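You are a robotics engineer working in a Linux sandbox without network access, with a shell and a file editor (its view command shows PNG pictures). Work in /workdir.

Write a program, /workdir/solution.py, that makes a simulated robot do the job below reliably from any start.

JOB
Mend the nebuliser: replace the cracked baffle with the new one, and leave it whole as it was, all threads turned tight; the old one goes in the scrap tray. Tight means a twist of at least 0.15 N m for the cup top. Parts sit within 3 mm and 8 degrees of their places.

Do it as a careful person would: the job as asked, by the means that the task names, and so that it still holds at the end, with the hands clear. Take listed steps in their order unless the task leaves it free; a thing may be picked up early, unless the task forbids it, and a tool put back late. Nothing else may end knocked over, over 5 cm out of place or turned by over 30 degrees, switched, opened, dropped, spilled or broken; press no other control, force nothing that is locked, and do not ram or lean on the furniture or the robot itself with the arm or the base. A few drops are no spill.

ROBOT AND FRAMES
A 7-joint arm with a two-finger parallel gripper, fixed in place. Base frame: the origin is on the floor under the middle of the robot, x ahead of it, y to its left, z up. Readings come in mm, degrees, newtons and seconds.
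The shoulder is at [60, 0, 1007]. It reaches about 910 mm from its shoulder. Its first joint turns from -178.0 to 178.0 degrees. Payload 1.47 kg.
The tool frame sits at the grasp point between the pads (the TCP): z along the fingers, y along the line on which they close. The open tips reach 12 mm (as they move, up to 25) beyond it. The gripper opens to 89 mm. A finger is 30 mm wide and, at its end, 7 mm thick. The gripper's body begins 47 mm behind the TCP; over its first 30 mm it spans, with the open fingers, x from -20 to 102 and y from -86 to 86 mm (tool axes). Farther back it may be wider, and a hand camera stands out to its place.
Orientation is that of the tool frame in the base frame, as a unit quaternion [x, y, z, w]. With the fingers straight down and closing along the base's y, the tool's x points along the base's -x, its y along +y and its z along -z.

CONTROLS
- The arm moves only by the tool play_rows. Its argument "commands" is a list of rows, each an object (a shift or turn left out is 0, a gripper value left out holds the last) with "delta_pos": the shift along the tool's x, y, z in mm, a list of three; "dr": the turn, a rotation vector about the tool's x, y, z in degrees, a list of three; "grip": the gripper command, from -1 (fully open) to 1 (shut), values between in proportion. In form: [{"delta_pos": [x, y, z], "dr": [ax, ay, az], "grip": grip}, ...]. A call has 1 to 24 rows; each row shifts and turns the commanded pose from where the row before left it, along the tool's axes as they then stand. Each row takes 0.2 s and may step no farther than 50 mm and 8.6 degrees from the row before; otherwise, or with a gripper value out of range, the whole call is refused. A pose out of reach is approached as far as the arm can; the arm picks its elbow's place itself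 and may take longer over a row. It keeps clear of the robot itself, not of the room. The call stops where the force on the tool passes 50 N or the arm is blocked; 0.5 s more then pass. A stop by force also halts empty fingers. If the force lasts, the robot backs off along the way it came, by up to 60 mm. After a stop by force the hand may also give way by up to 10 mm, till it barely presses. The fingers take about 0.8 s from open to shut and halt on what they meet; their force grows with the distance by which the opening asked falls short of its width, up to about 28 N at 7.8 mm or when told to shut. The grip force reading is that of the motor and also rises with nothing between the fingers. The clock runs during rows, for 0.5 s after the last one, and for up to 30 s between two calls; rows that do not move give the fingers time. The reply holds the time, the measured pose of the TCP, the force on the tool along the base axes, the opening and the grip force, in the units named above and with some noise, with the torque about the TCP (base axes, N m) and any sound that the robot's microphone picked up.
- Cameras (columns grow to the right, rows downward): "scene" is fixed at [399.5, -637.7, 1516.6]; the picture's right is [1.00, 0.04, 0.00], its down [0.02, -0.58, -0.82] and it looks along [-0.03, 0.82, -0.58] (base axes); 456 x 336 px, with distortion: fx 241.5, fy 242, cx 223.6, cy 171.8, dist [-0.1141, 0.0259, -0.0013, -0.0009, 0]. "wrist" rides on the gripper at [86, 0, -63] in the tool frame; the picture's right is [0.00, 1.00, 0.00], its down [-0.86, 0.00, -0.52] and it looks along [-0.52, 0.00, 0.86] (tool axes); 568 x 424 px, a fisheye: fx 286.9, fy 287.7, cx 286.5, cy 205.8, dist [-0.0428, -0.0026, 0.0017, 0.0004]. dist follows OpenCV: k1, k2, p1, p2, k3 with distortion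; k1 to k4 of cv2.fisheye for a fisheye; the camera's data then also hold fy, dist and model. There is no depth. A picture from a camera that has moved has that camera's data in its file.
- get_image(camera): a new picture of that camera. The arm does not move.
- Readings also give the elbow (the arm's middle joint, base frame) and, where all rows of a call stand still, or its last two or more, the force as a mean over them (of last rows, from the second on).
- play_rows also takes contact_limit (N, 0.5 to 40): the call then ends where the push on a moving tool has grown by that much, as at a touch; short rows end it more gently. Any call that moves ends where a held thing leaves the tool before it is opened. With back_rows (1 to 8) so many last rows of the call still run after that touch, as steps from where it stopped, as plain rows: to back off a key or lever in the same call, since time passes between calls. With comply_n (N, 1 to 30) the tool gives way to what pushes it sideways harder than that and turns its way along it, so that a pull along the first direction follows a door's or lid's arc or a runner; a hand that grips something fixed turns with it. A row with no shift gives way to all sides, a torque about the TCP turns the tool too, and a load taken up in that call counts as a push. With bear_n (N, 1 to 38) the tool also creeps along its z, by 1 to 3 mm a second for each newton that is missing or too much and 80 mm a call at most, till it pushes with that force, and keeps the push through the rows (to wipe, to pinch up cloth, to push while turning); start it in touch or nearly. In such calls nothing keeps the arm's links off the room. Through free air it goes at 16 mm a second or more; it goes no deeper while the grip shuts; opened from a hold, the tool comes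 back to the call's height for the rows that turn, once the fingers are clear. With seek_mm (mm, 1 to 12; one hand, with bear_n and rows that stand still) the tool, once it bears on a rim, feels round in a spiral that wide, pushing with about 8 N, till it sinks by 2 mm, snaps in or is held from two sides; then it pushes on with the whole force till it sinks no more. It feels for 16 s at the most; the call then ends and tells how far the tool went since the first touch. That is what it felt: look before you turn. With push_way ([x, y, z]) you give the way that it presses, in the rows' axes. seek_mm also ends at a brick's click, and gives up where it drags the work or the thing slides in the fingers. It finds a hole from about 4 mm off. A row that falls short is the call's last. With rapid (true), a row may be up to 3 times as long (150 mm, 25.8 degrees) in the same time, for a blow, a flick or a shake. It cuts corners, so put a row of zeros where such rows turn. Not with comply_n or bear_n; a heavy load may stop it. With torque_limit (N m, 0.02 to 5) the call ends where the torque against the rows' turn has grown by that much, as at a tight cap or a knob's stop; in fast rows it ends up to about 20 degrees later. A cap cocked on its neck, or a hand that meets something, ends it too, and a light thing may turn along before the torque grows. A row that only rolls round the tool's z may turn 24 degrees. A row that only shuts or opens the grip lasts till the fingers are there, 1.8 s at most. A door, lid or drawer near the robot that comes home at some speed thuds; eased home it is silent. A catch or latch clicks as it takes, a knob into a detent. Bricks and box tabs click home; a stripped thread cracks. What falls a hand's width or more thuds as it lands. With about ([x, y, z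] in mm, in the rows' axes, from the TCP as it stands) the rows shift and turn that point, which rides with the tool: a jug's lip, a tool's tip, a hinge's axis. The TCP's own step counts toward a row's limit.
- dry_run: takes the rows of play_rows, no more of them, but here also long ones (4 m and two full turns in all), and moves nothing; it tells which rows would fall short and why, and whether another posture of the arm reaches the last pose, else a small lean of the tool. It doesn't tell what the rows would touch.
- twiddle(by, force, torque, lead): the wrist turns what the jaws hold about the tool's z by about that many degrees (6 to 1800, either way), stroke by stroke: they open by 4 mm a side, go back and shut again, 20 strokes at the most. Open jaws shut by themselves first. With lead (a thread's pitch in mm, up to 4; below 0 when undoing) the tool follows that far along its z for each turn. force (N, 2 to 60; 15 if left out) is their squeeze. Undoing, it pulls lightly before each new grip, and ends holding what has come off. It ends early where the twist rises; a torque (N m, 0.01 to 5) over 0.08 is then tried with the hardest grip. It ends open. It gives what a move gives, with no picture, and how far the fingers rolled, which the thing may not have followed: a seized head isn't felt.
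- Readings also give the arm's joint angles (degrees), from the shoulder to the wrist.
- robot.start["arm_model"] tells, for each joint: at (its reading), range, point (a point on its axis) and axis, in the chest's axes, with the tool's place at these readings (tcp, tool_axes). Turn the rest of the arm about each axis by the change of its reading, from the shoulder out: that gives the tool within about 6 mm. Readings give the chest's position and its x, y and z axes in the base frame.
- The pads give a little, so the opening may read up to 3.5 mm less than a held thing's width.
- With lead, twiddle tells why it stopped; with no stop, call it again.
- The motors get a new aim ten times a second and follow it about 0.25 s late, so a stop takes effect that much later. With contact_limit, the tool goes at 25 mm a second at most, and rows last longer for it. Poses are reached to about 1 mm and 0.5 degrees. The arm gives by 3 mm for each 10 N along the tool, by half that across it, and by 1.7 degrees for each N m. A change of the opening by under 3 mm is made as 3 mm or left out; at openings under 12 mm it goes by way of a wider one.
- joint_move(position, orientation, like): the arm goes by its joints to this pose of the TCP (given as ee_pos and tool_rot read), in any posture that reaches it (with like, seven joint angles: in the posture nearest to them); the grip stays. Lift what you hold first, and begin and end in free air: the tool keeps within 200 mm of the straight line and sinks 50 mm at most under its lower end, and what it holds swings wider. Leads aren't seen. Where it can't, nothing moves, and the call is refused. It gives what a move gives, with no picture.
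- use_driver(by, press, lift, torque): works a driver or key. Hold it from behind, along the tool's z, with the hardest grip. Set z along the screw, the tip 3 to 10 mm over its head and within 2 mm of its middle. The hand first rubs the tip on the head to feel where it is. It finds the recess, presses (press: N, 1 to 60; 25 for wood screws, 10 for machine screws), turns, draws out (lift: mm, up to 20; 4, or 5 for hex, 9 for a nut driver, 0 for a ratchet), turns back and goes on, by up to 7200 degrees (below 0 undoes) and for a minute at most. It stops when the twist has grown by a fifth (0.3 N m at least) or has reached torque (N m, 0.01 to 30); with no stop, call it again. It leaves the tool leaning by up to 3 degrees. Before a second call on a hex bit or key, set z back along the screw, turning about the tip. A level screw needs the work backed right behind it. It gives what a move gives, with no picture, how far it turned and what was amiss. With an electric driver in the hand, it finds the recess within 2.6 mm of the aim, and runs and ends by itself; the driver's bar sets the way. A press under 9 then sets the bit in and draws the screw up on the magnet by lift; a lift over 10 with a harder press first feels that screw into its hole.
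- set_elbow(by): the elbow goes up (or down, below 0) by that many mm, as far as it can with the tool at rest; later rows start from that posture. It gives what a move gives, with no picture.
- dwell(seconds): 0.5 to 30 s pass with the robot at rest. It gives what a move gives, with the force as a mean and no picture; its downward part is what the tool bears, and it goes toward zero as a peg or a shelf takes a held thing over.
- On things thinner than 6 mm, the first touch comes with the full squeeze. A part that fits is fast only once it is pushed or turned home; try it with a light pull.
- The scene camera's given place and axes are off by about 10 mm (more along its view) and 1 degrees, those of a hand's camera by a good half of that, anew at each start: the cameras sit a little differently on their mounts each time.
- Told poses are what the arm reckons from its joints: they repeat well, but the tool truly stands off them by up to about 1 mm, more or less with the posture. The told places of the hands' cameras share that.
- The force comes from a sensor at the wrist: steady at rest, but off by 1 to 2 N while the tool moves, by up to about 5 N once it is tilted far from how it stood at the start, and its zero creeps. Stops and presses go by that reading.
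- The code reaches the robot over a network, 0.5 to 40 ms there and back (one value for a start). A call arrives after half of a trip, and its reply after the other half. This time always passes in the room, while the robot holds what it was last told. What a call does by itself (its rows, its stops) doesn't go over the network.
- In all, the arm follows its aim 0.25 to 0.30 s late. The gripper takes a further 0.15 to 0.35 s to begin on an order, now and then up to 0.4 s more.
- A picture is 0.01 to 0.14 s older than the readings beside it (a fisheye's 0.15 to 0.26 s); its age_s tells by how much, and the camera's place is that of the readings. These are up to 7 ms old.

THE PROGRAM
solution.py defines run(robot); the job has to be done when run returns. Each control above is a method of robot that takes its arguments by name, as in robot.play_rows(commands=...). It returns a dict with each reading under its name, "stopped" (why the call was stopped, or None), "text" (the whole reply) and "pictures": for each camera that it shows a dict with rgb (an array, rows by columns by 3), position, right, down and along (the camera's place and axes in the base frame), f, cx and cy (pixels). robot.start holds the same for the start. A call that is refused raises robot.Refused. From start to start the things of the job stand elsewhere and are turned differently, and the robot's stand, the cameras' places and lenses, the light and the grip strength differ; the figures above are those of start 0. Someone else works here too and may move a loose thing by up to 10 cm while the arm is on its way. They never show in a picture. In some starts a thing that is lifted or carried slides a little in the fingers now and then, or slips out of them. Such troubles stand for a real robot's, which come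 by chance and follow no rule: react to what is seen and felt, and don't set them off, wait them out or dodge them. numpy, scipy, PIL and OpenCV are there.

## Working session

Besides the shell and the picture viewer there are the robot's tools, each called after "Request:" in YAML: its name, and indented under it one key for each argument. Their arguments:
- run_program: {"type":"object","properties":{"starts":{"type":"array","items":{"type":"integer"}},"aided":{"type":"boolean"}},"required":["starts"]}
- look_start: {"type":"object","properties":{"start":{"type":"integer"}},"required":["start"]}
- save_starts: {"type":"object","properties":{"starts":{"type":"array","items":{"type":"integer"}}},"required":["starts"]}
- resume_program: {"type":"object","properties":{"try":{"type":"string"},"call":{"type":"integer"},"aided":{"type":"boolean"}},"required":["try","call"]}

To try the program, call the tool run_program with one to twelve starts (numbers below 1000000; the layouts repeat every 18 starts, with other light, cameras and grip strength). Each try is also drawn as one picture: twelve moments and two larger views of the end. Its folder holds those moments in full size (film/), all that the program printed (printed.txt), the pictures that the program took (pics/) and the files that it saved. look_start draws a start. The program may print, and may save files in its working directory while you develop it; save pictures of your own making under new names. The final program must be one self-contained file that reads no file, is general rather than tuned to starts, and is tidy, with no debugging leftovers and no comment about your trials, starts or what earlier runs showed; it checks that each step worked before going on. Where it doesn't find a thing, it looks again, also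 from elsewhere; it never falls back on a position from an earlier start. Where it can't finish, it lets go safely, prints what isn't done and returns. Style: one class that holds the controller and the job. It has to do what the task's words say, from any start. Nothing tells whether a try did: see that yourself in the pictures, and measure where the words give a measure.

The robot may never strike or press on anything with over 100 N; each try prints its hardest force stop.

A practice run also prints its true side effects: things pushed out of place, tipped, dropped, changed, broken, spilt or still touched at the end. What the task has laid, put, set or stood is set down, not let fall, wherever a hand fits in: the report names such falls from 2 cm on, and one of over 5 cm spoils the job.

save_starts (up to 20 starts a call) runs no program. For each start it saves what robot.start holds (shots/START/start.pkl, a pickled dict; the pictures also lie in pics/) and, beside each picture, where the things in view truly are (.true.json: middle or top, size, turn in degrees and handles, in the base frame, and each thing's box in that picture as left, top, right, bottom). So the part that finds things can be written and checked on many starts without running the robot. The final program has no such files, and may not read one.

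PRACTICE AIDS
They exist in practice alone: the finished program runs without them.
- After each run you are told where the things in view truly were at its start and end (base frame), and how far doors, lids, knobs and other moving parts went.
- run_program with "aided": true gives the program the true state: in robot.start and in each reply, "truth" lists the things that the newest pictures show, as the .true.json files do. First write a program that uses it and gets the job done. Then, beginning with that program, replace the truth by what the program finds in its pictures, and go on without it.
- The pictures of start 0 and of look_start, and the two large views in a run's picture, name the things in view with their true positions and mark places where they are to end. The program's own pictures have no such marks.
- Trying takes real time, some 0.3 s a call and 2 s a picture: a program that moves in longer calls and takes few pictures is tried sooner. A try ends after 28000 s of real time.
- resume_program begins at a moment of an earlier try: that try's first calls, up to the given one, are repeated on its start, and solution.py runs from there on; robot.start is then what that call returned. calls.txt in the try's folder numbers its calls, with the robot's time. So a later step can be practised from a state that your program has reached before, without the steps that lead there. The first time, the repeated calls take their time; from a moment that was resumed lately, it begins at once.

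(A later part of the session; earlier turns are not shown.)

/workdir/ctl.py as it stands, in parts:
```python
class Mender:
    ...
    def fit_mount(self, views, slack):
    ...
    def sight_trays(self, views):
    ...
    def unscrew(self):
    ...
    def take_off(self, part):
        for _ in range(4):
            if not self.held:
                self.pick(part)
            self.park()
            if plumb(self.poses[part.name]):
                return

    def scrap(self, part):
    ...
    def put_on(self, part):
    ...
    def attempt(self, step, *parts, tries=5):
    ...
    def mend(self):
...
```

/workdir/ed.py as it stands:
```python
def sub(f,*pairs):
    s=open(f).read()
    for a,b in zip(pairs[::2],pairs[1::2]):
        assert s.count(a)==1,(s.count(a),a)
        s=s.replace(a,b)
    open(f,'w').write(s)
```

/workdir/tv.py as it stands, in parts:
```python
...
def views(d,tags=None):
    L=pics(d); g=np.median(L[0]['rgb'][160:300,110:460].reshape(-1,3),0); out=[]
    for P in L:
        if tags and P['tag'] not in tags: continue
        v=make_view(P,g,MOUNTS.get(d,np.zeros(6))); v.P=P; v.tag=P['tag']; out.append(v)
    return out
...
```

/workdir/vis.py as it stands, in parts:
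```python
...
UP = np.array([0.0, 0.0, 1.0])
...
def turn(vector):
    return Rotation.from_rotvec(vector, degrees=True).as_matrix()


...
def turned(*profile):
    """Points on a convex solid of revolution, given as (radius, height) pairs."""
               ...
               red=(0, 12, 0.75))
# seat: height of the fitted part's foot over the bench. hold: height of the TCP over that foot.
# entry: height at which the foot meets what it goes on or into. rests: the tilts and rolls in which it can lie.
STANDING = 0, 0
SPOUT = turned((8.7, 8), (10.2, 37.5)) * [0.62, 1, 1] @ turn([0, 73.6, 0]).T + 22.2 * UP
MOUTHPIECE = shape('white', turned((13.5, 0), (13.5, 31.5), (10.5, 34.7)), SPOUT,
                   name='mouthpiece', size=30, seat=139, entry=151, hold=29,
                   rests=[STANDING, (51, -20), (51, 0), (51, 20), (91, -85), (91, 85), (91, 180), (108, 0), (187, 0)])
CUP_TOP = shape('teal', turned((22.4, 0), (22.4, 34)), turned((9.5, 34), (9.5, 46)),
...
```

```bash
cd /workdir && sed -n 1,480p ctl.py
```

```text
class Mender:
    """The arm's controller and the job. A step that doesn't work out raises RuntimeError and is tried again."""

    def __init__(self, robot):
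        self.robot = robot
        self.reading = robot.start
        self.mount = np.zeros(6)    # how the hand camera sits off its told place
        self.grey = 120.0           # the bench's colour in the pictures
        self.cup = None             # the point of the bench under the cup's axis
        self.front = 180.0          # the heading of the nebuliser's front
        self.spout = 0.0            # the spout's heading from that front, as it was found
        self.inside = None          # how far each point of the map lies inside the bench's edge
        self.room = None            # how far the bench is bare round it
        self.clutter = 0 * MAP[..., 2]    # how high things that are no part of the job stand there
        self.poses = {}             # where each thing was last known to be
        self.held = None            # the part in the fingers
        self.grip = None            # its pose in the tool's frame
        self.fallen = set()         # the parts that may have fallen or rolled since they were last seen
        self.blocked = []           # tool axes with which the fingers didn't get at the part at hand
        self.caution = {}           # how free moves are limited once one of them has met something
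        self.idle_force = np.zeros(3)

    # The arm

    @property
    def tcp(self):
        return np.array(self.reading['ee_pos'])

    @property
    def axes(self):
        return Rotation.from_quat(self.reading['tool_rot']).as_matrix()

    @property
    def heading(self):
        return outward(self.tcp) + wrap(bearing(self.axes[:, 1]) + 90 - outward(self.tcp))

    @property
    def lean(self):
        return np.degrees(np.arctan2(self.axes[2, 0], -self.axes[2, 2]))

    @property
    def back(self):
        """The tool's heading that has the camera behind the cup and the spout between the fingers."""
        return wrap(self.front + self.spout + 180)

    @property
    def held_pose(self):
        return Record(place=self.tcp + self.axes @ self.grip.place, axes=self.axes @ self.grip.axes)

    @property
    def foot_height(self):
        """How high over the bench the held part's foot is."""
        return self.held_pose.place[2] - self.cup[2]

    def play(self, rows, **options):
        """Runs the rows and tells whether they ran to their end."""
        for first in range(0, len(rows), 24):
            self.reading = self.robot.play_rows(commands=rows[first:first + 24], **options)
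            if self.held and ('left the tool' in self.reading['text'] or self.reading['width'] < self.grip.width - 6):
                self.lose(self.held, self.grip.width + 6)
            if 'out of reach' in self.reading['text']:
                raise RuntimeError('the arm fell short of a pose')
            if self.reading['stopped']:
                return False
        return True

    def rows_through(self, stations, step):
        """Rows that lead through stations, each a point, a heading and a lean."""
        point, axes, angles = self.tcp, self.axes, np.array([self.heading, self.lean])
        rows = []
        for goal, *goal_angles in stations:
            askew = Rotation.from_matrix(hand(*angles).T @ axes).as_rotvec(degrees=True)
            count = int(max(length(goal - point) / step, (length(goal_angles - angles) + length(askew)) / 8.4)) + 1
            shift, swing = (goal - point) / count, (goal_angles - angles) / count
            for left in reversed(range(count)):
                point, angles = point + shift, angles + swing
                new_axes = hand(*angles) @ turn(askew * left / count)
                rows.append(dict(delta_pos=(shift @ axes).tolist(),
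                                 dr=Rotation.from_matrix(axes.T @ new_axes).as_rotvec(degrees=True).tolist()))
                axes = new_axes
        return rows

    def move(self, *stations, step=35):
        """Goes through free air and comes to rest."""
        if not self.play(self.rows_through(stations, step) + [{}] * 2, **self.caution):
            self.caution = dict(contact_limit=12)
            self.play([{}] * 3)
            raise RuntimeError('the arm was stopped on its way')

    def shift(self, by, step=12):
        self.move((self.tcp + by, self.heading, self.lean), step=step)

    def lowest(self, relief, point, heading, lean, opening=None):
        """The least height of the TCP over a point at which the hand and its load are above a relief."""
        points = hand_points(opening or self.reading['width'])
        if self.held and not opening:
            points = np.vstack([points, self.grip.place + cloud(self.held, self.grip.axes)])
        points = points @ hand(heading, lean).T
        return self.cup[2] + (relief[cells(point + points)] - points[:, 2]).max()

    def above(self, point, heading, lean, height=0):
        """A station over a point that is clear of the things on the bench, drawn in as far as the arm's reach asks."""
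        relief = self.relief(24)
        for at in np.linspace(point * FLAT + max(point[2], height) * UP, SHOULDER, 60):
            at[2] = max(at[2], self.lowest(relief, at, heading, lean) + 10)
            if span(at, heading, lean) < SPAN - 5:
                break
        return at, heading, lean

    def legs_to(self, point, heading, lean):
        """The way to a station as straight runs of close stations. The tool doesn't turn while it leans steeply."""
        here, there = (*self.tcp, self.heading), (*point, heading)
        corners = ([(*here, self.lean)] + [(*here, 0)] * int(self.lean > 45)
                   + [(*there, 0)] * int(lean > 45) + [(*there, lean)])
        return [np.linspace(start, end, int(length(np.subtract(end, start)) / 4) + 2)
                for start, end in zip(corners, corners[1:])]

    def travel(self, point, heading, lean=0):
        """Goes to a station, over the top of the things on the bench unless it is close by."""
        stations = []
        if length((point - self.tcp) * FLAT) > 30 or abs(heading - self.heading) + abs(lean - self.lean) > 20:
            legs, relief = self.legs_to(point, heading, lean), self.relief(24)
            height = max(self.cup[2] + CRUISE, *(self.lowest(relief, at[:3], *at[3:]) + 10 for at in np.vstack(legs)))
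            stations = [self.above(at[:3], *at[3:], height)
                        for at in np.vstack([legs[0][0]] + [leg[:0:-16][::-1] for leg in legs])]
        self.move(*stations, (point, heading, lean))

    def carry(self, point, heading, lean=0, floor=0):
        """Takes the held part till the TCP is over a point, close above what it passes so that it can't fall far."""
        relief, stations = np.maximum(self.relief(15), floor), []
        for leg in self.legs_to(point * FLAT + self.tcp * UP, heading, lean):
            heights = [self.lowest(relief, at[:3], *at[3:]) + CLEARANCE for at in leg]
            leg[:, 2] = ndimage.grey_closing(np.pad(heights, 9, 'edge'), 9)[9:-9]
            stations += [(at[:3], *at[3:]) for at in leg[abs(np.diff(leg[:, 2], 2, prepend=0, append=0)) > 1]]
        self.move(*stations, step=16)

    def settle(self, point, offset=np.zeros(3)):
        """Works off the joints' stiction till a point of the tool's frame is right over the given one."""
        for _ in range(3):
            error = point - self.tcp - self.axes @ offset
            if length(error * [1, 1, 0.3]) < 0.4:
                return
            self.play([dict(delta_pos=np.clip(0.75 * error @ self.axes, -9, 9).tolist())])

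    def feel(self, by, force=2.5, step=2):
        """Shifts the tool gently and tells whether it met something."""
        count = min(24, int(length(by) / step) + 1)
        return not self.play([dict(delta_pos=(by @ self.axes / count).tolist())] * count, contact_limit=force)

    def roll(self, angle, **options):
        """Turns the tool clockwise, as seen from above, following the cup's thread."""
        count = int(abs(angle) / 14) + 1
        row = dict(dr=[0, 0, angle / count], delta_pos=[0, 0, angle / count * PITCH / 360])
        return self.play([row] * count, **options)

    def set_jaws(self, width):
        if self.held:
            self.poses[self.held.name], self.held = self.held_pose, None
        self.play([dict(grip=float(np.clip(1 - width / 44.5, -1, 1)))])

    def lose(self, part, opening):
        self.fallen.add(part.name)
        self.set_jaws(opening)
        raise RuntimeError(f'the {part.name} is not in the fingers')

    def take_hold(self, part):
        """Shuts the fingers on a part, which centres it between them and squares it up."""
        pose = self.poses[part.name]
        place, axes = (pose.place - self.tcp) @ self.axes, self.axes.T @ pose.axes
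        if abs(axes[1, 2]) < 0.7:
            axes = turn(np.degrees(np.cross(axes[:, 2], unit(axes[:, 2] * [1, 0, 1])))) @ axes
        across = cloud(part, axes)[:, 1]
        place[1] = -(across.min() + across.max()) / 2
        self.idle_force = np.array(self.reading['ft_force'])
        self.set_jaws(0)
        width = width_in(part, axes)
        if not (width - 5 if plumb(pose) else 12) < self.reading['width'] < width + 10:
            self.lose(part, np.ptp(across) + 20)
        self.held, self.grip = part, Record(place=place, axes=axes, width=self.reading['width'])

    def let_go(self):
        self.set_jaws(self.reading['width'] + 20)
        self.shift(-55 * self.axes[:, 2])

    def lean_for(self, point):
        """The least outward lean with which the tool gets over a point."""
        high = point * FLAT + (self.cup[2] + 150) * UP
        return next((lean for lean in (0, *range(8, 40, 4)) if span(high, outward(point), lean) < SPAN), 40)

    def get_ready(self):
        """Takes a posture, elbow up, that leaves the wrist room to roll both ways."""
        if self.tcp[2] < 1050:
            with suppress(RuntimeError):
                self.move(self.above(self.tcp, self.heading, self.lean, 1080))
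        self.reading = self.robot.joint_move(position=[535, 0, 1127], orientation=[1, 0, 0, 0],
                                             like=[0, 0, 0, 90, 0, 90, 0])

    def keep_posture(self):
        joints = self.reading['joint angles']
        if max(abs(joints[2]), abs(joints[4])) > 30:
            self.get_ready()

    # Looking

    def picture(self):
        return self.robot.get_image(camera='wrist')['pictures']['wrist']

    def look(self):
        return make_view(self.picture(), self.grey, self.mount)

    def look_from(self, point, heading, lean=0):
        self.travel(point, heading, lean)
        return self.look()

    def look_at_front(self):
        return self.look_from(self.cup - 125 * way(self.back) + 245 * UP, self.back, 40)

    def views_over(self, point, distance):
        """Two views down on a point, side by side."""
        out, lean = outward(point), np.clip((length((point - SHOULDER) * FLAT) - 380) / 8, 0, 40)
        middle = point - distance * hand(out, lean)[:, 2]
        return [self.look_from(*self.above(middle + side * way(out + 90), out, lean)) for side in (-50, 50)]

    def overview(self, x):
        """Two pictures of the bench from high up, side by side."""
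        pictures = []
        for y in (-120, 120):
            self.move((self.tcp * FLAT + max(self.tcp[2], 1000) * UP, self.heading, self.lean),
                      (np.array([x, y, 1150.0]), 0, 38))
            pictures.append(self.picture())
        return pictures

    def views_of(self, pictures):
        return [make_view(picture, self.grey, self.mount) for picture in pictures]

    def survey(self):
        """Finds the nebuliser, the new baffle, the scrap tray and the bare parts of the bench."""
        for x in OVERVIEWS:
            pictures = self.overview(x)
            self.grey = np.percentile(pictures[0]['rgb'][100:-100, 140:-140], 40, axis=(0, 1))
            if self.sight_cup(self.views_of(pictures)) and self.calibrate(pictures):
                break
        else:
            raise RuntimeError('the nebuliser is not to be seen')
        for part in (MOUTHPIECE, CUP_TOP, GUARD, OLD_BAFFLE):
            self.poses[part.name] = self.seat_of(part)
        for x in reversed(OVERVIEWS):
            if self.sight_trays(self.views_of(pictures)):
                return self.map_bench(self.views_of(pictures))
            pictures = self.overview(x)
        raise RuntimeError('the new baffle or the scrap tray is not to be seen')

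    def sight_cup(self, views):
        """Finds the cup roughly: of the teal things on which two views agree, the one with its top's outline."""
        found = [patch for z in range(700, 960, 8)
                 for patch in patches(views, 'teal', grid(np.array([600, 0, z]), 400, 5), 25)]
        for place in distinct(found)[:8]:
            poses = [(place - drop * UP, turn(UP * self.front)) for drop in range(32, 160, 6)]
            cup = recognise(views, CLOSED_CUP, poses, 27, FLOATING)
            if cup.match > 0.45:
                self.cup = cup.place
                return self.find_nebuliser()
        return False

    def marker(self):
        """What tells the cup's place in a picture."""
        return OPEN_CUP if self.poses and (self.held is CUP_TOP or not self.on_cup(CUP_TOP)) else CLOSED_CUP

    def note_cup(self, place):
        """Takes a new place for the cup and for what is on it."""
        for thing in THINGS:
            if thing.name in self.poses and self.on_cup(thing):
                self.poses[thing.name].place += place - self.cup
        self.cup = place

    def find_nebuliser(self):
        """Looks down on the nebuliser's last known place for its cup and for the button that tells its front."""
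        for aside in (0, 50, -50):
            heading = outward(self.cup) + aside
            views = [self.look_from(self.cup - 70 * way(heading) + 290 * UP, heading, 20)]
            poses = [(place, turn(UP * self.front)) for place in grid(self.cup, 120, 30).reshape(-1, 3)]
            cup = recognise(views, self.marker(), poses, 15, SLIDING)
            poses = [(cup.place + turn(UP * front) @ BUTTON_PLACE, np.eye(3)) for front in range(0, 360, 6)]
            button = recognise(views, BUTTON, poses, 9, SLIDING)
            if min(cup.match, button.match) > 0.4:
                self.note_cup(cup.place)
                self.front = bearing(button.place - cup.place) - bearing(BUTTON_PLACE)
                return True
        return False

    def calibrate(self, pictures):
        """Finds the bench's grey and height, and how the camera sits, from views all round the cup and a touch."""
        points = grid(self.cup, 220, 6)
        beside = abs(self.gap_to_case(points) - 50) < 25
        self.grey = self.grey * np.median([sample(view, view.rgb, points)[beside]
                                           for view in self.views_of(pictures)], (0, 1))
        out = outward(self.cup)
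        views = [self.look(), self.look_at_front(), self.look_from(self.cup + 240 * UP, out + 120),
                 self.look_from(self.cup + 240 * UP + 60 * way(out + 110), out + 10),
                 self.look_from(self.cup + 240 * UP, out - 110)]
        if not self.fit_mount(views, FLOATING):
            return False
        self.set_jaws(0)
        self.travel(self.cup + (DOME + TIPS + 14) * UP + 3 * way(self.back), self.back)
        if not self.feel(-26 * UP, step=1.1):
            self.set_jaws(89)
            return False
        self.cup[2] = self.tcp[2] - TIPS - DOME
        self.shift(12 * UP)
        self.set_jaws(89)
        views += [self.look(), self.look_from(self.cup + 168 * UP, self.back)]
        self.shift(45 * UP)
        if not self.fit_mount(views, SLIDING):
            return False
        self.follow_button(views[:2])
        self.spout = self.spout_heading(views[1])
        return True

    def fit_mount(self, views, slack):
        mount = np.zeros(6)
        cup = Record(place=self.cup)
        for reach in (14, 4):
            views = [remount(view, mount) for view in views]
            cup = fit(views, CLOSED_CUP, cup.place, turn(UP * self.front), slack, reach, mount)
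            mount = cup.mount
        if cup.match > 0.75:
            self.cup, self.mount = cup.place, mount
        return cup.match > 0.75

    def follow_button(self, views):
        button = recognise(views, BUTTON, [(self.cup + turn(UP * self.front) @ BUTTON_PLACE, np.eye(3))], 18, SLIDING)
        if button.match > 0.7:
            self.front = bearing(button.place - self.cup) - bearing(BUTTON_PLACE)

    def spout_heading(self, view):
        """Where the spout points, counted from the nebuliser's front."""
        cup = recognise([view], CLOSED_CUP, [(self.cup, turn(UP * self.front))], 9, SLIDING)
        if cup.match > 0.7:
            self.note_cup(cup.place)
            self.follow_button([view])
        poses = [(self.cup + (MOUTHPIECE.seat + rise) * UP, turn(UP * (self.front + aside)))
                 for aside in range(-36, 37, 3) for rise in range(-2, 31, 2)]
        hole = recognise([view], SPOUT_HOLE, poses, 0, (0.6, 0.6, 4, 0, 0, 10))
        if hole.match < 0.6:
            raise RuntimeError('the spout is not to be seen from the front')
        return wrap(bearing(hole.axes[:, 0]) - self.front)

    def map_bench(self, views):
        """Maps the bench by where it shows bare. What hides its far edge may be tall; the rest is low."""
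        gap = self.gap_to_case(MAP)
        labels, _ = ndimage.label(np.any([bare(view, MAP + self.cup * UP) for view in views], 0))
        clear = np.isin(labels, labels[(gap < 50) & (labels > 0)])
        known = np.minimum(gap, length((MAP - self.poses[TRAY.name].place) * FLAT) - 70) < 20
        low = cv2.erode(cv2.dilate(np.uint8(clear | known), disc(66 / CELL)), disc(54 / CELL)) > 0
        past_near_edge = np.maximum.accumulate(low)
        on_bench = past_near_edge & np.maximum.accumulate(low[::-1])[::-1]
        self.clutter = np.clip(2.2 * CELL * np.cumsum(past_near_edge & ~on_bench, 0), 60 * (on_bench & ~low), 280)
        self.inside, self.room = (CELL * ndimage.distance_transform_edt(area) for area in (on_bench, clear))

    def sight_trays(self, views):
        baffles = patches(views, 'blue', MAP + (self.cup[2] + 22) * UP, 18)
        trays = patches(views, 'red', MAP + (self.cup[2] + 15) * UP, 120)
        if not baffles or not trays or min(baffles[0].share, trays[0].share) < 0.45:
            return False
        self.poses[NEW_BAFFLE.name] = Record(place=baffles[0].place + (TRAY_FLOOR - 22) * UP, axes=np.eye(3))
        poses = resting_poses(TRAY, trays[0].place - 15 * UP, STANDING)
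        self.poses[TRAY.name] = recognise(views, TRAY, poses, 12, RESTING)
        return True

    def seat_of(self, part):
        return Record(place=self.cup + part.seat * UP, axes=turn(UP * (self.front + self.spout)))

    def over_cup(self, point, radius):
        return length((point - self.cup) * FLAT) < radius and point[2] > self.cup[2] + CASE.height

    def on_cup(self, thing):
        return self.over_cup(self.poses[thing.name].place, 20) and upright(self.poses[thing.name])

    def sight_on_cup(self, part):
        """Looks from two sides whether the part is on the cup."""
        views = [self.look_from(self.cup + (CRUISE + 5) * UP, self.back + aside) for aside in (40, -40)]
        seat = self.seat_of(part)
        poses = [(seat.place + rise * UP, seat.axes) for rise in range(0, 24, 2)]
        found = recognise(views, fitted(part), poses, 6, (9, 9, 9, 0, 0, 9))
        if found.match > 0.62:
            self.poses[part.name] = found
        return found.match > 0.62

    def spot(self, thing):
        """Looks for a thing near its last known pose; tells how far off it is, or None."""
        pose = self.poses[thing.name]
        points = pose.place + cloud(thing, pose.axes)
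        turns = [turn(UP * by) for by in (0, -4, 4, -8, 8, -14, 14, -22, 22)]
        poses = [(points.mean(0) + by @ (pose.place - points.mean(0)), by @ pose.axes) for by in turns]
        views, visible = [self.look()], fitted(thing) if self.on_cup(thing) else thing
        found = fit(views, visible, pose.place, pose.axes, RESTING)
        if found.match < 0.8:
            found = best_match([found, recognise(views, visible, poses, 18, RESTING)])
        if found.match < 0.55 or self.on_cup(thing) and not self.over_cup(found.place, 7):
            return None
        self.poses[thing.name] = found
        return length(found.place + cloud(thing, found.axes) - points).mean()

    def seek(self, thing):
        """Searches for a thing that isn't where it was."""
        seen = self.on_cup(thing) and self.find_nebuliser() and self.sight_on_cup(thing)
        if not seen and not self.sight_on_bench(thing):
            raise RuntimeError(f'the {thing.name} is not to be found')
        self.fallen.discard(thing.name)

    def sight_on_bench(self, thing):
        """Looks for a thing round its last known place, then all over the bench."""
        last, tried = self.poses[thing.name].place * FLAT + self.cup * UP, []
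        for x in (None, *OVERVIEWS[:2]):
            self.keep_posture()
            views = self.views_of(self.overview(x)) if x else self.views_over(last, 260)
            fresh = [guess for guess in self.guesses(thing, views, last, MAP)
                     if all(length(guess - other) > 20 for other in tried)][:3]
            if any(self.examine(thing, guess) for guess in fresh):
                return True
            tried += fresh
        return False

    def guesses(self, thing, views, last, points):
        """Where over some points of the map the thing's middle may be, going by its colour; likeliest first."""
        low, high, found = self.relief(0, thing) - 15, self.relief(15, thing) + 32, []
        within_reach = (self.inside > 0) & (length((MAP - SHOULDER) * FLAT) < 800)
        for height in range(8, 180, 10):
            level = points + (self.cup[2] + height) * UP
            possible = (within_reach & (low < height) & (height < high))[cells(points)]
            weight = possible / (1 + length(level - last) / 600)
            if thing.colour == 'white':
                weight[~np.all([self.plain(view, level) for view in views], 0)] *= 0.3
            found += patches(views, thing.colour, level, thing.size, weight)
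        return distinct(found)

    def plain(self, view, points):
        """Where the view has nothing white before or behind these points."""
        rays = points - view.eye
        ground, *higher = (view.eye + rays * (self.cup[2] + height - view.eye[2]) / rays[..., 2:]
                           for height in np.linspace(0, CASE.height, 3))
        gap = np.min([self.gap_to_case(level) for level in (ground, *higher)], 0)
        in_tray = length(ground - self.poses[TRAY.name].place) < 90
        return (gap > 3) & ((gap < 40) | (self.room[cells(ground)] > 6) | in_tray)

    def examine(self, thing, middle):
        """Looks closely at a point to tell whether, and how, the thing rests there."""
        if thing is not TRAY and self.over_cup(middle, 35) and self.sight_on_cup(thing):
            return True
        views = self.views_over(middle, 90 + thing.size)
        middle = (self.guesses(thing, views, middle, grid(middle * FLAT, 30 + thing.size, CELL)) + [middle])[0]
        level = self.cup[2] + (CASE.height if middle[2] > self.cup[2] + 55 else 0)
        slack = RESTING if self.room[cells(middle)] > 0 and thing is not NEW_BAFFLE else LYING
        found = best_match(recognise(views, thing, resting_poses(thing, middle * FLAT + level * UP, rest), 18, slack)
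                           for rest in thing.rests)
        if found.match < 0.75 and thing is not TRAY:
            poses = [pose for rise in (-4, 4) for pose in propped_poses(thing, middle + rise * UP)]
            propped = fit(views, thing, *search(views, thing, poses, 6), TUMBLING, reach=5)
            found = propped if propped.match > found.match + 0.15 else found
        if found.match < (0.5 if thing.colour in COLOURS else 0.62):
            return False
        self.poses[thing.name] = found
        return True

    def follow_grip(self, view):
        """Measures how the held part now sits in the fingers."""
        part, pose = self.held, self.held_pose
        if not upright(pose):
            return
        pad = np.array([(x, self.grip.width / 2 + y, z) for x in (-15, 15) for y in (-1.5, 9) for z in (-25, 25)])
        thing = shape(part.colour, *part.pieces,
                      covers=[(pad * [1, side, 1] - self.grip.place) @ self.grip.axes for side in (-1, 1)])
        slack = (0.15, 0.15, 5, 1, 1, 8)
        found = fit([view], thing, pose.place, pose.axes, slack)
        if found.match < 0.8:
            pivot = self.tcp + 15 * self.axes[:, 2]
            turns = [turn(self.axes[:, 1] * tip + UP * twist) for tip in (-12, -6, 0, 6, 12)
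                     for twist in ((-8, 0, 8) if part is MOUTHPIECE else (0,))]
            poses = [(pivot + by @ (pose.place - pivot) - drop * UP, by @ pose.axes)
                     for by in turns for drop in range(-2, 17, 2)]
```

```bash
cd /workdir && sed -n 480,914p ctl.py; cat ed.py
```

```text
                     for by in turns for drop in range(-2, 17, 2)]
            slid = recognise([view], thing, poses, 0, slack)
            found = slid if slid.match > found.match + 0.2 else found
        if found.match > 0.45:
            self.grip.place, self.grip.axes = (found.place - self.tcp) @ self.axes, self.axes.T @ found.axes

    # Room on the bench

    def gap_to_case(self, points):
        local = ((points - self.cup) @ turn(UP * self.front))[..., :2]
        return length(np.maximum(abs(local - CASE.middle) - CASE.half, 0))

    def shun(self, point):
        """Notes that a spot is less free than it looked."""
        self.room = np.minimum(self.room, length((MAP - point) * FLAT))

    def relief(self, margin, without=None):
        """For each point of the map, the height of the tallest thing within margin of it."""
        heights = self.clutter.copy()
        things = [(thing, self.poses[thing.name]) for thing in THINGS
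                  if thing.name in self.poses and thing is not without and thing is not self.held]
        for thing, pose in things + [(NEBULISER, Record(place=self.cup, axes=turn(UP * self.front)))]:
            points = pose.place + cloud(thing, pose.axes)
            np.maximum.at(heights, cells(points), points[:, 2] - self.cup[2])
        return cv2.dilate(heights, disc(margin / CELL))

    def best_grip(self, part, pose, skews=(0,)):
        """The station from which a part that rests freely is best taken, and its cost, 0 for an easy straight grip."""
        out = outward(pose.place)
        if abs(pose.axes[2, 2]) > 0.97 and part is not MOUTHPIECE:
            asides = np.arange(-120, 121, 20)
        else:
            asides = bearing(pose.axes[:, 0 if abs(pose.axes[2, 2]) > 0.97 else 2]) + np.arange(4) * 90 - out
        reliefs = [self.relief(margin, part) for margin in (3, 9, 21)]
        choices = []
        for aside, skew, lean, off in product(asides, skews, (LEANS[0], -16, 0, 10, 24, 40), (0, -8, 8)):
            heading = out + wrap(aside + skew)
            axes = hand(heading, lean)
            point = grip_point(part, pose, axes) + off * way(heading)
            grip = Record(place=(pose.place - point) @ axes, axes=axes.T @ pose.axes)
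            approach = [point - by * axes[:, 2] for by in (42, 65)]
            opening = width_in(part, grip.axes) + 20
            hits = [[self.lowest(relief, at, heading, lean, opening) > at[2] for relief in reliefs]
                    for at in [point] + approach]
            caught = pose.place[2] < self.cup[2] + CUP_TOP.seat and any(
                self.lowest(reliefs[0], point, heading, lean, opening * share) > point[2] + 6 for share in (0.2, 0.5))
            cost = (regrips(part, grip) + 2 * (not pinched(part, grip)) + 5 * caught + abs(skew) / 20
                    + np.sum(hits * np.array([[4, 1.1, 0.1], [9, 1.1, 0.1], [9, 0, 0]]))
                    + 9 * (not all(in_reach(at, heading, lean) for at in [point] + approach))
                    + 1.5 * sum(abs(axes - tried).max() < 0.2 for tried in self.blocked)
                    + (abs(heading - out) + 2 * abs(lean) + 15 * abs(off) + abs(placing_lean(grip))) / 1000)
            choices.append(Record(cost=cost, station=(point, heading, lean)))
        return min(choices, key=lambda choice: choice.cost)

    def free_spot(self, lean):
        """A roomy spot near the cup and far from the bench's edge, with a heading, that suits the next grip too."""
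        room = np.minimum(self.room, CELL * ndimage.distance_transform_edt(self.relief(CELL) < 3))
        radius = length((MAP - SHOULDER) * FLAT)
        merit = (np.minimum(room, 55) + 0.4 * np.minimum(self.inside, 135) - 0.16 * length((MAP - self.cup) * FLAT)
                 - 0.2 * np.maximum(radius - 600, 0))
        usable = (room > 30) & (radius > 280) & (radius < 660) & (np.indices(room.shape) % 6 == 0).all(0)
        choices = [(value - 0.03 * abs(outward(point) + aside - self.heading), point, outward(point) + aside)
                   for point, value in zip(MAP[usable] + self.cup * UP, merit[usable]) for aside in range(-90, 91, 30)]
        relief, opening, found = self.relief(21), self.grip.width + 20, []
        for value, point, heading in sorted(choices, key=lambda choice: -choice[0]):
            axes = hand(heading, lean)
            tcp = point - self.foot_offset(axes)
            if in_reach(tcp, heading, lean) and self.lowest(relief, tcp, heading, lean, opening) < tcp[2] + 9:
                pose = Record(place=tcp + axes @ self.grip.place, axes=axes @ self.grip.axes)
                cost = self.best_grip(self.held, pose).cost - (not upright(pose))
                found.append((value - 100 * cost, point, heading))
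                if cost < 0.3 or len(found) > 150:
                    break
        if not found:
            raise RuntimeError('there is no free spot on the bench')
        return max(found, key=lambda choice: choice[0])[1:]

    # Picking up and setting down

    def grip_station(self, part):
        """Where and how the tool takes the part as it now rests."""
        pose = self.poses[part.name]
        if self.on_cup(part) and part is not MOUTHPIECE:
            heading = outward(self.cup) - STROKE / 2 if part is CUP_TOP else self.back
            return grip_point(part, pose, hand(heading)), heading, 0
        grip = self.best_grip(part, pose)
        if grip.cost > 3.5:
            grip = self.best_grip(part, pose, range(-36, 37, 12))
        if grip.cost > 10:
            raise RuntimeError(f'the hand does not get at the {part.name}')
        return grip.station

    def close_in(self, part, distance):
        """Brings the open fingers before the part; tells where the TCP has to go from there."""
        point, heading, lean = self.grip_station(part)
        axes = hand(heading, lean)
        opening = width_in(part, axes.T @ self.poses[part.name].axes) + 20
        if abs(opening - self.reading['width']) > 4:
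            self.set_jaws(opening)
        self.travel(point - distance * axes[:, 2], heading, lean)
        return point

    def line_up(self, part):
        """Finds the part and closes in till it is seen to be at rest; tells where the TCP has to go.

        A fallen part, or one that is hidden from where the hand comes, is taken as it was seen from above.
        """
        lost = part.name in self.fallen
        for _ in range(6):
            self.keep_posture()
            if lost:
                before = self.poses[part.name]
                self.seek(part)
                self.keep_posture()
                if not plumb(self.poses[part.name]) or length(self.poses[part.name].place - before.place) < 3:
                    return self.close_in(part, 65)
            self.close_in(part, 65)
            moved = self.spot(part)
            if moved is not None:
                point, before = self.close_in(part, 42), self.poses[part.name]
                moved = self.spot(part)
            lost = moved is None
            if not lost and moved < 2:
                return point + grip_point(part, self.poses[part.name], self.axes) - grip_point(part, before, self.axes)
        raise RuntimeError(f'the {part.name} does not stay where it is')

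    def pick(self, part):
        """Takes the part and frees it from the cup."""
        point = self.line_up(part)
        self.blocked.append(self.axes)
        if self.feel(point - self.tcp, force=6, step=4) and length(point - self.tcp) > 4:
            self.shun(point)
            raise RuntimeError(f'something is in the way of the hand at the {part.name}')
        self.settle(point)
        self.take_hold(part)
        self.blocked.clear()
        if self.on_cup(part):
            self.free_from_cup(part)
            self.shift(max(0, max(part.entry, GUARD.entry) - self.foot_height) * UP, step=7)

    def foot_offset(self, axes):
        """From the TCP to the underside of the held part, for these tool axes."""
        return underside((self.grip.place + cloud(self.held, self.grip.axes)) @ axes.T)

    def hover(self, point, heading, lean, floor=0):
        self.carry(point - self.foot_offset(hand(heading, lean)), heading, lean, floor)

    def set_down(self, level, leeway=11):
        """Lowers the held part and lets go of it if it comes to rest about at this level; tells whether it did."""
        self.follow_grip(self.look())
        goal = self.cup[2] + level - self.foot_offset(self.axes)[2]
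        touched = self.feel((goal + 8 - self.tcp[2]) * UP, force=4, step=5) or self.feel(-20 * UP)
        if not touched or self.tcp[2] > goal + leeway:
            return False
        part = self.held
        self.let_go()
        self.poses[part.name] = settled(part, self.poses[part.name], self.cup[2] + level)
        if not plumb(self.poses[part.name]):
            self.fallen.add(part.name)
        elif self.spot(part) is None:
            self.seek(part)
        return True

    def park(self):
        """Stands the held part on the bench, or lays it so that it can be stood up next."""
        for leeway in (9, 12, 25):
            lean = placing_lean(self.grip)
            point, heading = self.free_spot(lean)
            self.hover(point, heading, lean)
            if self.set_down(0, leeway):
                return
            self.shun(point)
        raise RuntimeError(f'the {self.held.name} could not be set down')

    def fetch(self, part):
        """Ends with the part straight in the fingers, setting it down and taking it anew as often as that needs."""
        for _ in range(5):
            if not self.held:
                self.pick(part)
            if not regrips(part, self.grip):
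                return
            self.park()
        raise RuntimeError(f'the {part.name} does not sit straight in the fingers')

    # Taking apart

    def free_from_cup(self, part):
        if part is MOUTHPIECE:
            self.ease_off()
        elif part is CUP_TOP and self.foot_height < part.entry - 1.5:
            self.unscrew()
        elif part is GUARD:
            self.slip_off_baffle()

    def ease_off(self):
        """Twists the mouthpiece to and fro under a pull too light to lift the nebuliser."""
        twist = [dict(dr=[0, 0, 5 * sign]) for sign in (1, 1, -1, -1, -1, -1, 1, 1)]
        for count in range(24):
            force = self.reading['ft_force'] - self.idle_force
            by = 0.15 * force * FLAT + np.clip(0.45 * (7 + count // 8 + force[2]), 0, 3) * UP
            self.play([dict(delta_pos=(by @ self.axes).tolist())] + twist)
            free = self.reading['ft_force'][2] > self.idle_force[2] - 2
            if free and self.foot_height > MOUTHPIECE.entry:
                return
        raise RuntimeError('the mouthpiece does not come off')

    def regrip(self, heading):
        """Lets go of the cup top, rolls back to a heading and takes it again."""
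        self.set_jaws(60)
        angle = self.heading - heading
        count = int(abs(angle) / 22) + 1
        self.play([dict(dr=[0, 0, angle / count])] * count)
        self.take_hold(CUP_TOP)

    def unscrew(self):
        for _ in range(6):
            self.roll(-4)
            self.roll(4 - STROKE)
            height = self.tcp[2]
            self.feel(6 * UP, force=4, step=1)
            if self.tcp[2] > height + 3.5:
                return
            self.regrip(outward(self.tcp) - STROKE / 2)
        raise RuntimeError('the cup top does not come off')

    def slip_off_baffle(self):
        """Raises the guard a little and makes sure that the baffle doesn't come along in it."""
        for _ in range(6):
            self.shift(15 * UP, step=3)
            view, bore = self.look(), grid(self.held_pose.place + 37 * UP, 3, 1)
            if max(sample(view, tint(view, baffle.colour), bore).mean() for baffle in (OLD_BAFFLE, NEW_BAFFLE)) < 0.45:
                return
            self.feel(-19 * UP)
            self.set_jaws(40)
            self.move((self.tcp, self.heading + 15, 0))
            self.take_hold(GUARD)
        raise RuntimeError('the baffle sticks in the spray guard')

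    def take_off(self, part):
        for _ in range(4):
            if not self.held:
                self.pick(part)
            self.park()
            if plumb(self.poses[part.name]):
                return

    def scrap(self, part):
        self.fetch(part)
        for _ in range(6):
            tray = self.poses[TRAY.name].place
            point = tray - way(outward(tray)) * min(15, self.lean_for(tray))
            self.hover(point, outward(tray), self.lean_for(point), floor=TRAY_RIM + 5)
            moved = self.spot(TRAY)
            if moved is None:
                self.seek(TRAY)
            elif moved < 8:
                break
        else:
            raise RuntimeError('the scrap tray does not stay where it is')
        if not self.set_down(TRAY_FLOOR):
            raise RuntimeError('the floor of the scrap tray was not felt')
        if self.spot(TRAY) is None:
            self.seek(TRAY)
        if length((self.poses[part.name].place - self.poses[TRAY.name].place) * FLAT) > 50:
            raise RuntimeError('the cracked baffle is not in the scrap tray')

    # Putting together

    def aim_at_cup(self, heading):
        """Looks at the cup and at the held part in one picture."""
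        for _ in range(5):
            self.carry(self.cup - 25 * way(heading), heading)
            view = self.look()
            found = recognise([view], self.marker(), [(self.cup, turn(UP * self.front))], 15, SLIDING)
            if found.match < 0.55:
                self.find_nebuliser()
                continue
            moved = length(found.place - self.cup)
            self.note_cup(found.place)
            if moved < 3:
                self.follow_button([view])
                self.follow_grip(view)
                return
        raise RuntimeError('the cup is not to be found')

    def tap(self, aside):
        """Lowers the held part beside the cup's axis till it touches; tells the height of its foot."""
        start = self.cup + aside + (self.held.entry + 4) * UP
        lift = max(0, start[2] - self.held_pose.place[2]) * UP
        self.play(self.rows_through([(self.tcp + lift, self.heading, 0),
                                     (start - hand(self.heading) @ self.grip.place, self.heading, 0)], 7))
        self.settle(start, self.grip.place)
        self.feel((self.held.seat - 4 - self.foot_height) * UP, step=1.5)
        return self.foot_height

    def insert(self, heading):
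        """Sets the held part onto the cup, feeling round if it lands on a rim; tells that rim's height."""
        part = self.held
        self.aim_at_cup(heading)
        if regrips(part, self.grip):
            raise RuntimeError(f'the {part.name} has slid in the fingers')
        if part is MOUTHPIECE:
            heading = self.heading + wrap(self.front + self.spout - bearing(self.held_pose.axes[:, 0]))
        over = self.cup - hand(heading) @ self.grip.place
        self.move((over * FLAT + self.tcp * UP, heading, 0),
                  (over + (max(part.entry, GUARD.entry) + 8) * UP, heading, 0), step=15)
        if part.entry < GUARD.entry:
            self.feel((part.entry + 4 - self.foot_height) * UP, step=4)
        shallow = part is CUP_TOP or part is MOUTHPIECE
        rim = self.tap(3.2 * way(heading + 90)) if shallow else part.entry
        entered = rim - 1.3 if shallow else part.seat + 6
        if self.tap(np.zeros(3)) > entered:
            self.play([{}] * 4, bear_n=6, seek_mm=4)
        if self.foot_height < entered:
            return rim
        self.shift(45 * UP, step=7)
        self.park()
        raise RuntimeError(f'the {part.name} does not go in')

    def screw_tight(self):
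        """Runs the cup top down in long strokes and tightens it in small steps, feeling the twist."""
        out, idle = outward(self.tcp), self.reading['ft_torque'][2]
        self.play([dict(delta_pos=[0, 0, 1.5])])
        total = 0
        for _ in range(160):
            twist = self.reading['ft_torque'][2] - idle
            if twist > TIGHT:
                return
            if twist > 0.2 and total < 360 or total > FREE_RUN + 480:
                break
            if self.heading < out - STROKE / 2 + 8:
                self.regrip(out + STROKE / 2)
            before = self.heading
            if total < FREE_RUN - 5 and twist < 0.1:
                self.roll(min(FREE_RUN - total, before - out + STROKE / 2), torque_limit=0.13)
            else:
                self.roll(6 if twist < 0.1 else 2 if twist < 0.22 else 0.8)
            total += before - self.heading
        raise RuntimeError('the thread of the cup top does not take')

    def push_on(self, rim):
        """Works the mouthpiece on till it holds, sets its spout right and presses it home with shut fingers."""
        twist = [dict(dr=[0, 0, 1.5 * sign]) for sign in (1, 1, -1, -1, -1, -1, 1, 1)]
        for force in (10, 12, 14, 16):
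            self.play([{}] * 4 + twist, bear_n=force, comply_n=2)
            if self.foot_height < rim - 6:
                break
        else:
            self.ease_off()
            self.shift(45 * UP)
            self.park()
            raise RuntimeError('the mouthpiece does not go on')
        self.let_go()
        for _ in range(4):
            error = self.spout_heading(self.look_at_front()) - self.spout
            if abs(error) < 3.5:
                break
            self.poses[MOUTHPIECE.name].axes = turn(UP * (self.front + self.spout + error))
            point, heading, _ = self.grip_station(MOUTHPIECE)
            self.travel(point + 45 * UP, heading)
            self.feel(point - self.tcp, force=6, step=4)
            self.take_hold(MOUTHPIECE)
            self.play([dict(dr=[0, 0, error / 6])] * 6)
            self.let_go()
        self.travel(self.cup + (DOME + TIPS + 14) * UP + 3 * way(self.back), self.back)
        self.set_jaws(0)
        self.feel(-18 * UP, step=1.1)
        for force in (16, 20, 24, 28, 33, 38):
            self.play([{}] * 7, bear_n=force, comply_n=2)
            if 'snap' in self.reading['text'] or self.tcp[2] < self.cup[2] + DOME + TIPS + 0.7:
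                break
        self.shift(25 * UP)
        self.set_jaws(89)

    def put_on(self, part):
        self.fetch(part)
        rim = self.insert(outward(self.cup) + STROKE / 2 if part is CUP_TOP else self.back)
        if part is MOUTHPIECE:
            self.push_on(rim)
        else:
            if part is CUP_TOP:
                self.screw_tight()
            self.let_go()
        if not self.sight_on_cup(part) or self.poses[part.name].place[2] > self.cup[2] + part.seat + 2.5:
            raise RuntimeError(f'the {part.name} is not home')
        if part is MOUTHPIECE and abs(self.spout_heading(self.look_at_front()) - self.spout) > 6:
            raise RuntimeError('the spout points askew')

    # The job

    def back_off(self):
        """Gets the hand clear after a mishap. What is on the cup is left there."""
        if self.held and self.over_cup(self.held_pose.place, 15) and self.foot_height < self.held.entry - 1:
            self.set_jaws(self.reading['width'] + 20)
        if self.cup is not None and self.tcp[2] < self.cup[2] + CRUISE:
            self.feel((-10 if self.held else -50) * self.axes[:, 2], force=8, step=5)
        if not self.held:
            self.keep_posture()

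    def attempt(self, step, *parts, tries=5):
        for _ in range(tries):
            try:
                step(*parts)
                self.caution = {}
                return True
            except (RuntimeError, self.robot.Refused) as trouble:
                print(f'Trouble: {trouble}.')
            with suppress(RuntimeError, self.robot.Refused):
                self.back_off()
        return False

    def withdraw(self):
        """Sets down what is still held, if need be where it is, and takes the hand away."""
        with suppress(RuntimeError):
            if self.held:
                self.park()
        if self.held:
            self.feel(-200 * UP, force=4, step=8)
            self.let_go()
        if self.cup is not None:
            self.travel(self.cup - 120 * way(outward(self.cup)) + 320 * UP, outward(self.cup))

    def mend(self):
        steps = [('get the arm ready', self.get_ready), ('find the things', self.survey)]
        steps += [(f'take off the {part.name}', self.take_off, part) for part in (MOUTHPIECE, CUP_TOP, GUARD)]
        steps += [('scrap the cracked baffle', self.scrap, OLD_BAFFLE)]
        steps += [(f'fit the {part.name}', self.put_on, part) for part in (NEW_BAFFLE, GUARD, CUP_TOP, MOUTHPIECE)]
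        while steps and self.attempt(*steps[0][1:]):
            steps.pop(0)
        self.attempt(self.withdraw, tries=2)
        print('Not done: ' + '; '.join(step[0] for step in steps) + '.' if steps else 'The nebuliser is mended.')


def run(robot):
    Mender(robot).mend()
def sub(f,*pairs):
    s=open(f).read()
    for a,b in zip(pairs[::2],pairs[1::2]):
        assert s.count(a)==1,(s.count(a),a)
        s=s.replace(a,b)
    open(f,'w').write(s)
```

```bash
cd /workdir && cp vis.py old/vis33.py && cp ctl.py old/ctl33.py && cat > e33.py <<'EOF'
from ed import sub
sub('vis.py',
"""# seat: height of the fitted part's foot over the bench. hold: height of the TCP over that foot.
# entry: height at which the foot meets what it goes on or into. rests: the tilts and rolls in which it can lie.
STANDING = 0, 0
SPOUT = turned((8.7, 8), (10.2, 37.5)) * [0.62, 1, 1] @ turn([0, 73.6, 0]).T + 22.2 * UP
""",
"""STANDING = 0, 0
SPOUT = turned((8.7, 8), (10.2, 37.5)) * [0.62, 1, 1] @ turn([0, 73.6, 0]).T + 22.2 * UP
# seat: height of the fitted part's foot over the bench. hold: height of the TCP over that foot.
# entry: height at which the foot meets what it goes on or into. rests: the tilts and rolls in which it can lie.
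""")
sub('ctl.py',
"""    def fit_mount(self, views, slack):
""",
"""    def fit_mount(self, views, slack):
        \"\"\"Fits the cup's place and the camera's mount together; tells whether they explain the views.\"\"\"
""",
"""    def sight_trays(self, views):
""",
"""    def sight_trays(self, views):
        \"\"\"Notes where the new baffle and the scrap tray are; tells whether both show.\"\"\"
""",
"""    def unscrew(self):
""",
"""    def unscrew(self):
        \"\"\"Undoes the cup top stroke by stroke till a light pull lifts it.\"\"\"
""",
"""    def take_off(self, part):
""",
"""    def take_off(self, part):
        \"\"\"Takes the part off the cup and stands it on the bench.\"\"\"
""",
"""    def scrap(self, part):
""",
"""    def scrap(self, part):
        \"\"\"Sets the part down in the scrap tray and looks whether it is there.\"\"\"
""",
"""    def put_on(self, part):
""",
"""    def put_on(self, part):
        \"\"\"Fits the part to the cup and looks whether it is home.\"\"\"
""",
"""    def attempt(self, step, *parts, tries=5):
""",
"""    def attempt(self, step, *parts, tries=5):
        \"\"\"Runs a step, again after each mishap; tells whether it worked.\"\"\"
""",
"""    def mend(self):
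""",
"""    def mend(self):
        \"\"\"Takes the steps in their order, as far as they work, and says what isn't done.\"\"\"
""")
EOF
python3 e33.py && cat vis.py ctl.py > solution.py && python3 -c "import solution" && awk 'length>120' solution.py | wc -l && md5sum solution.py
```

```text
0
701fa615eb94a2f8ca8fa9e61c0ebe69  solution.py
```

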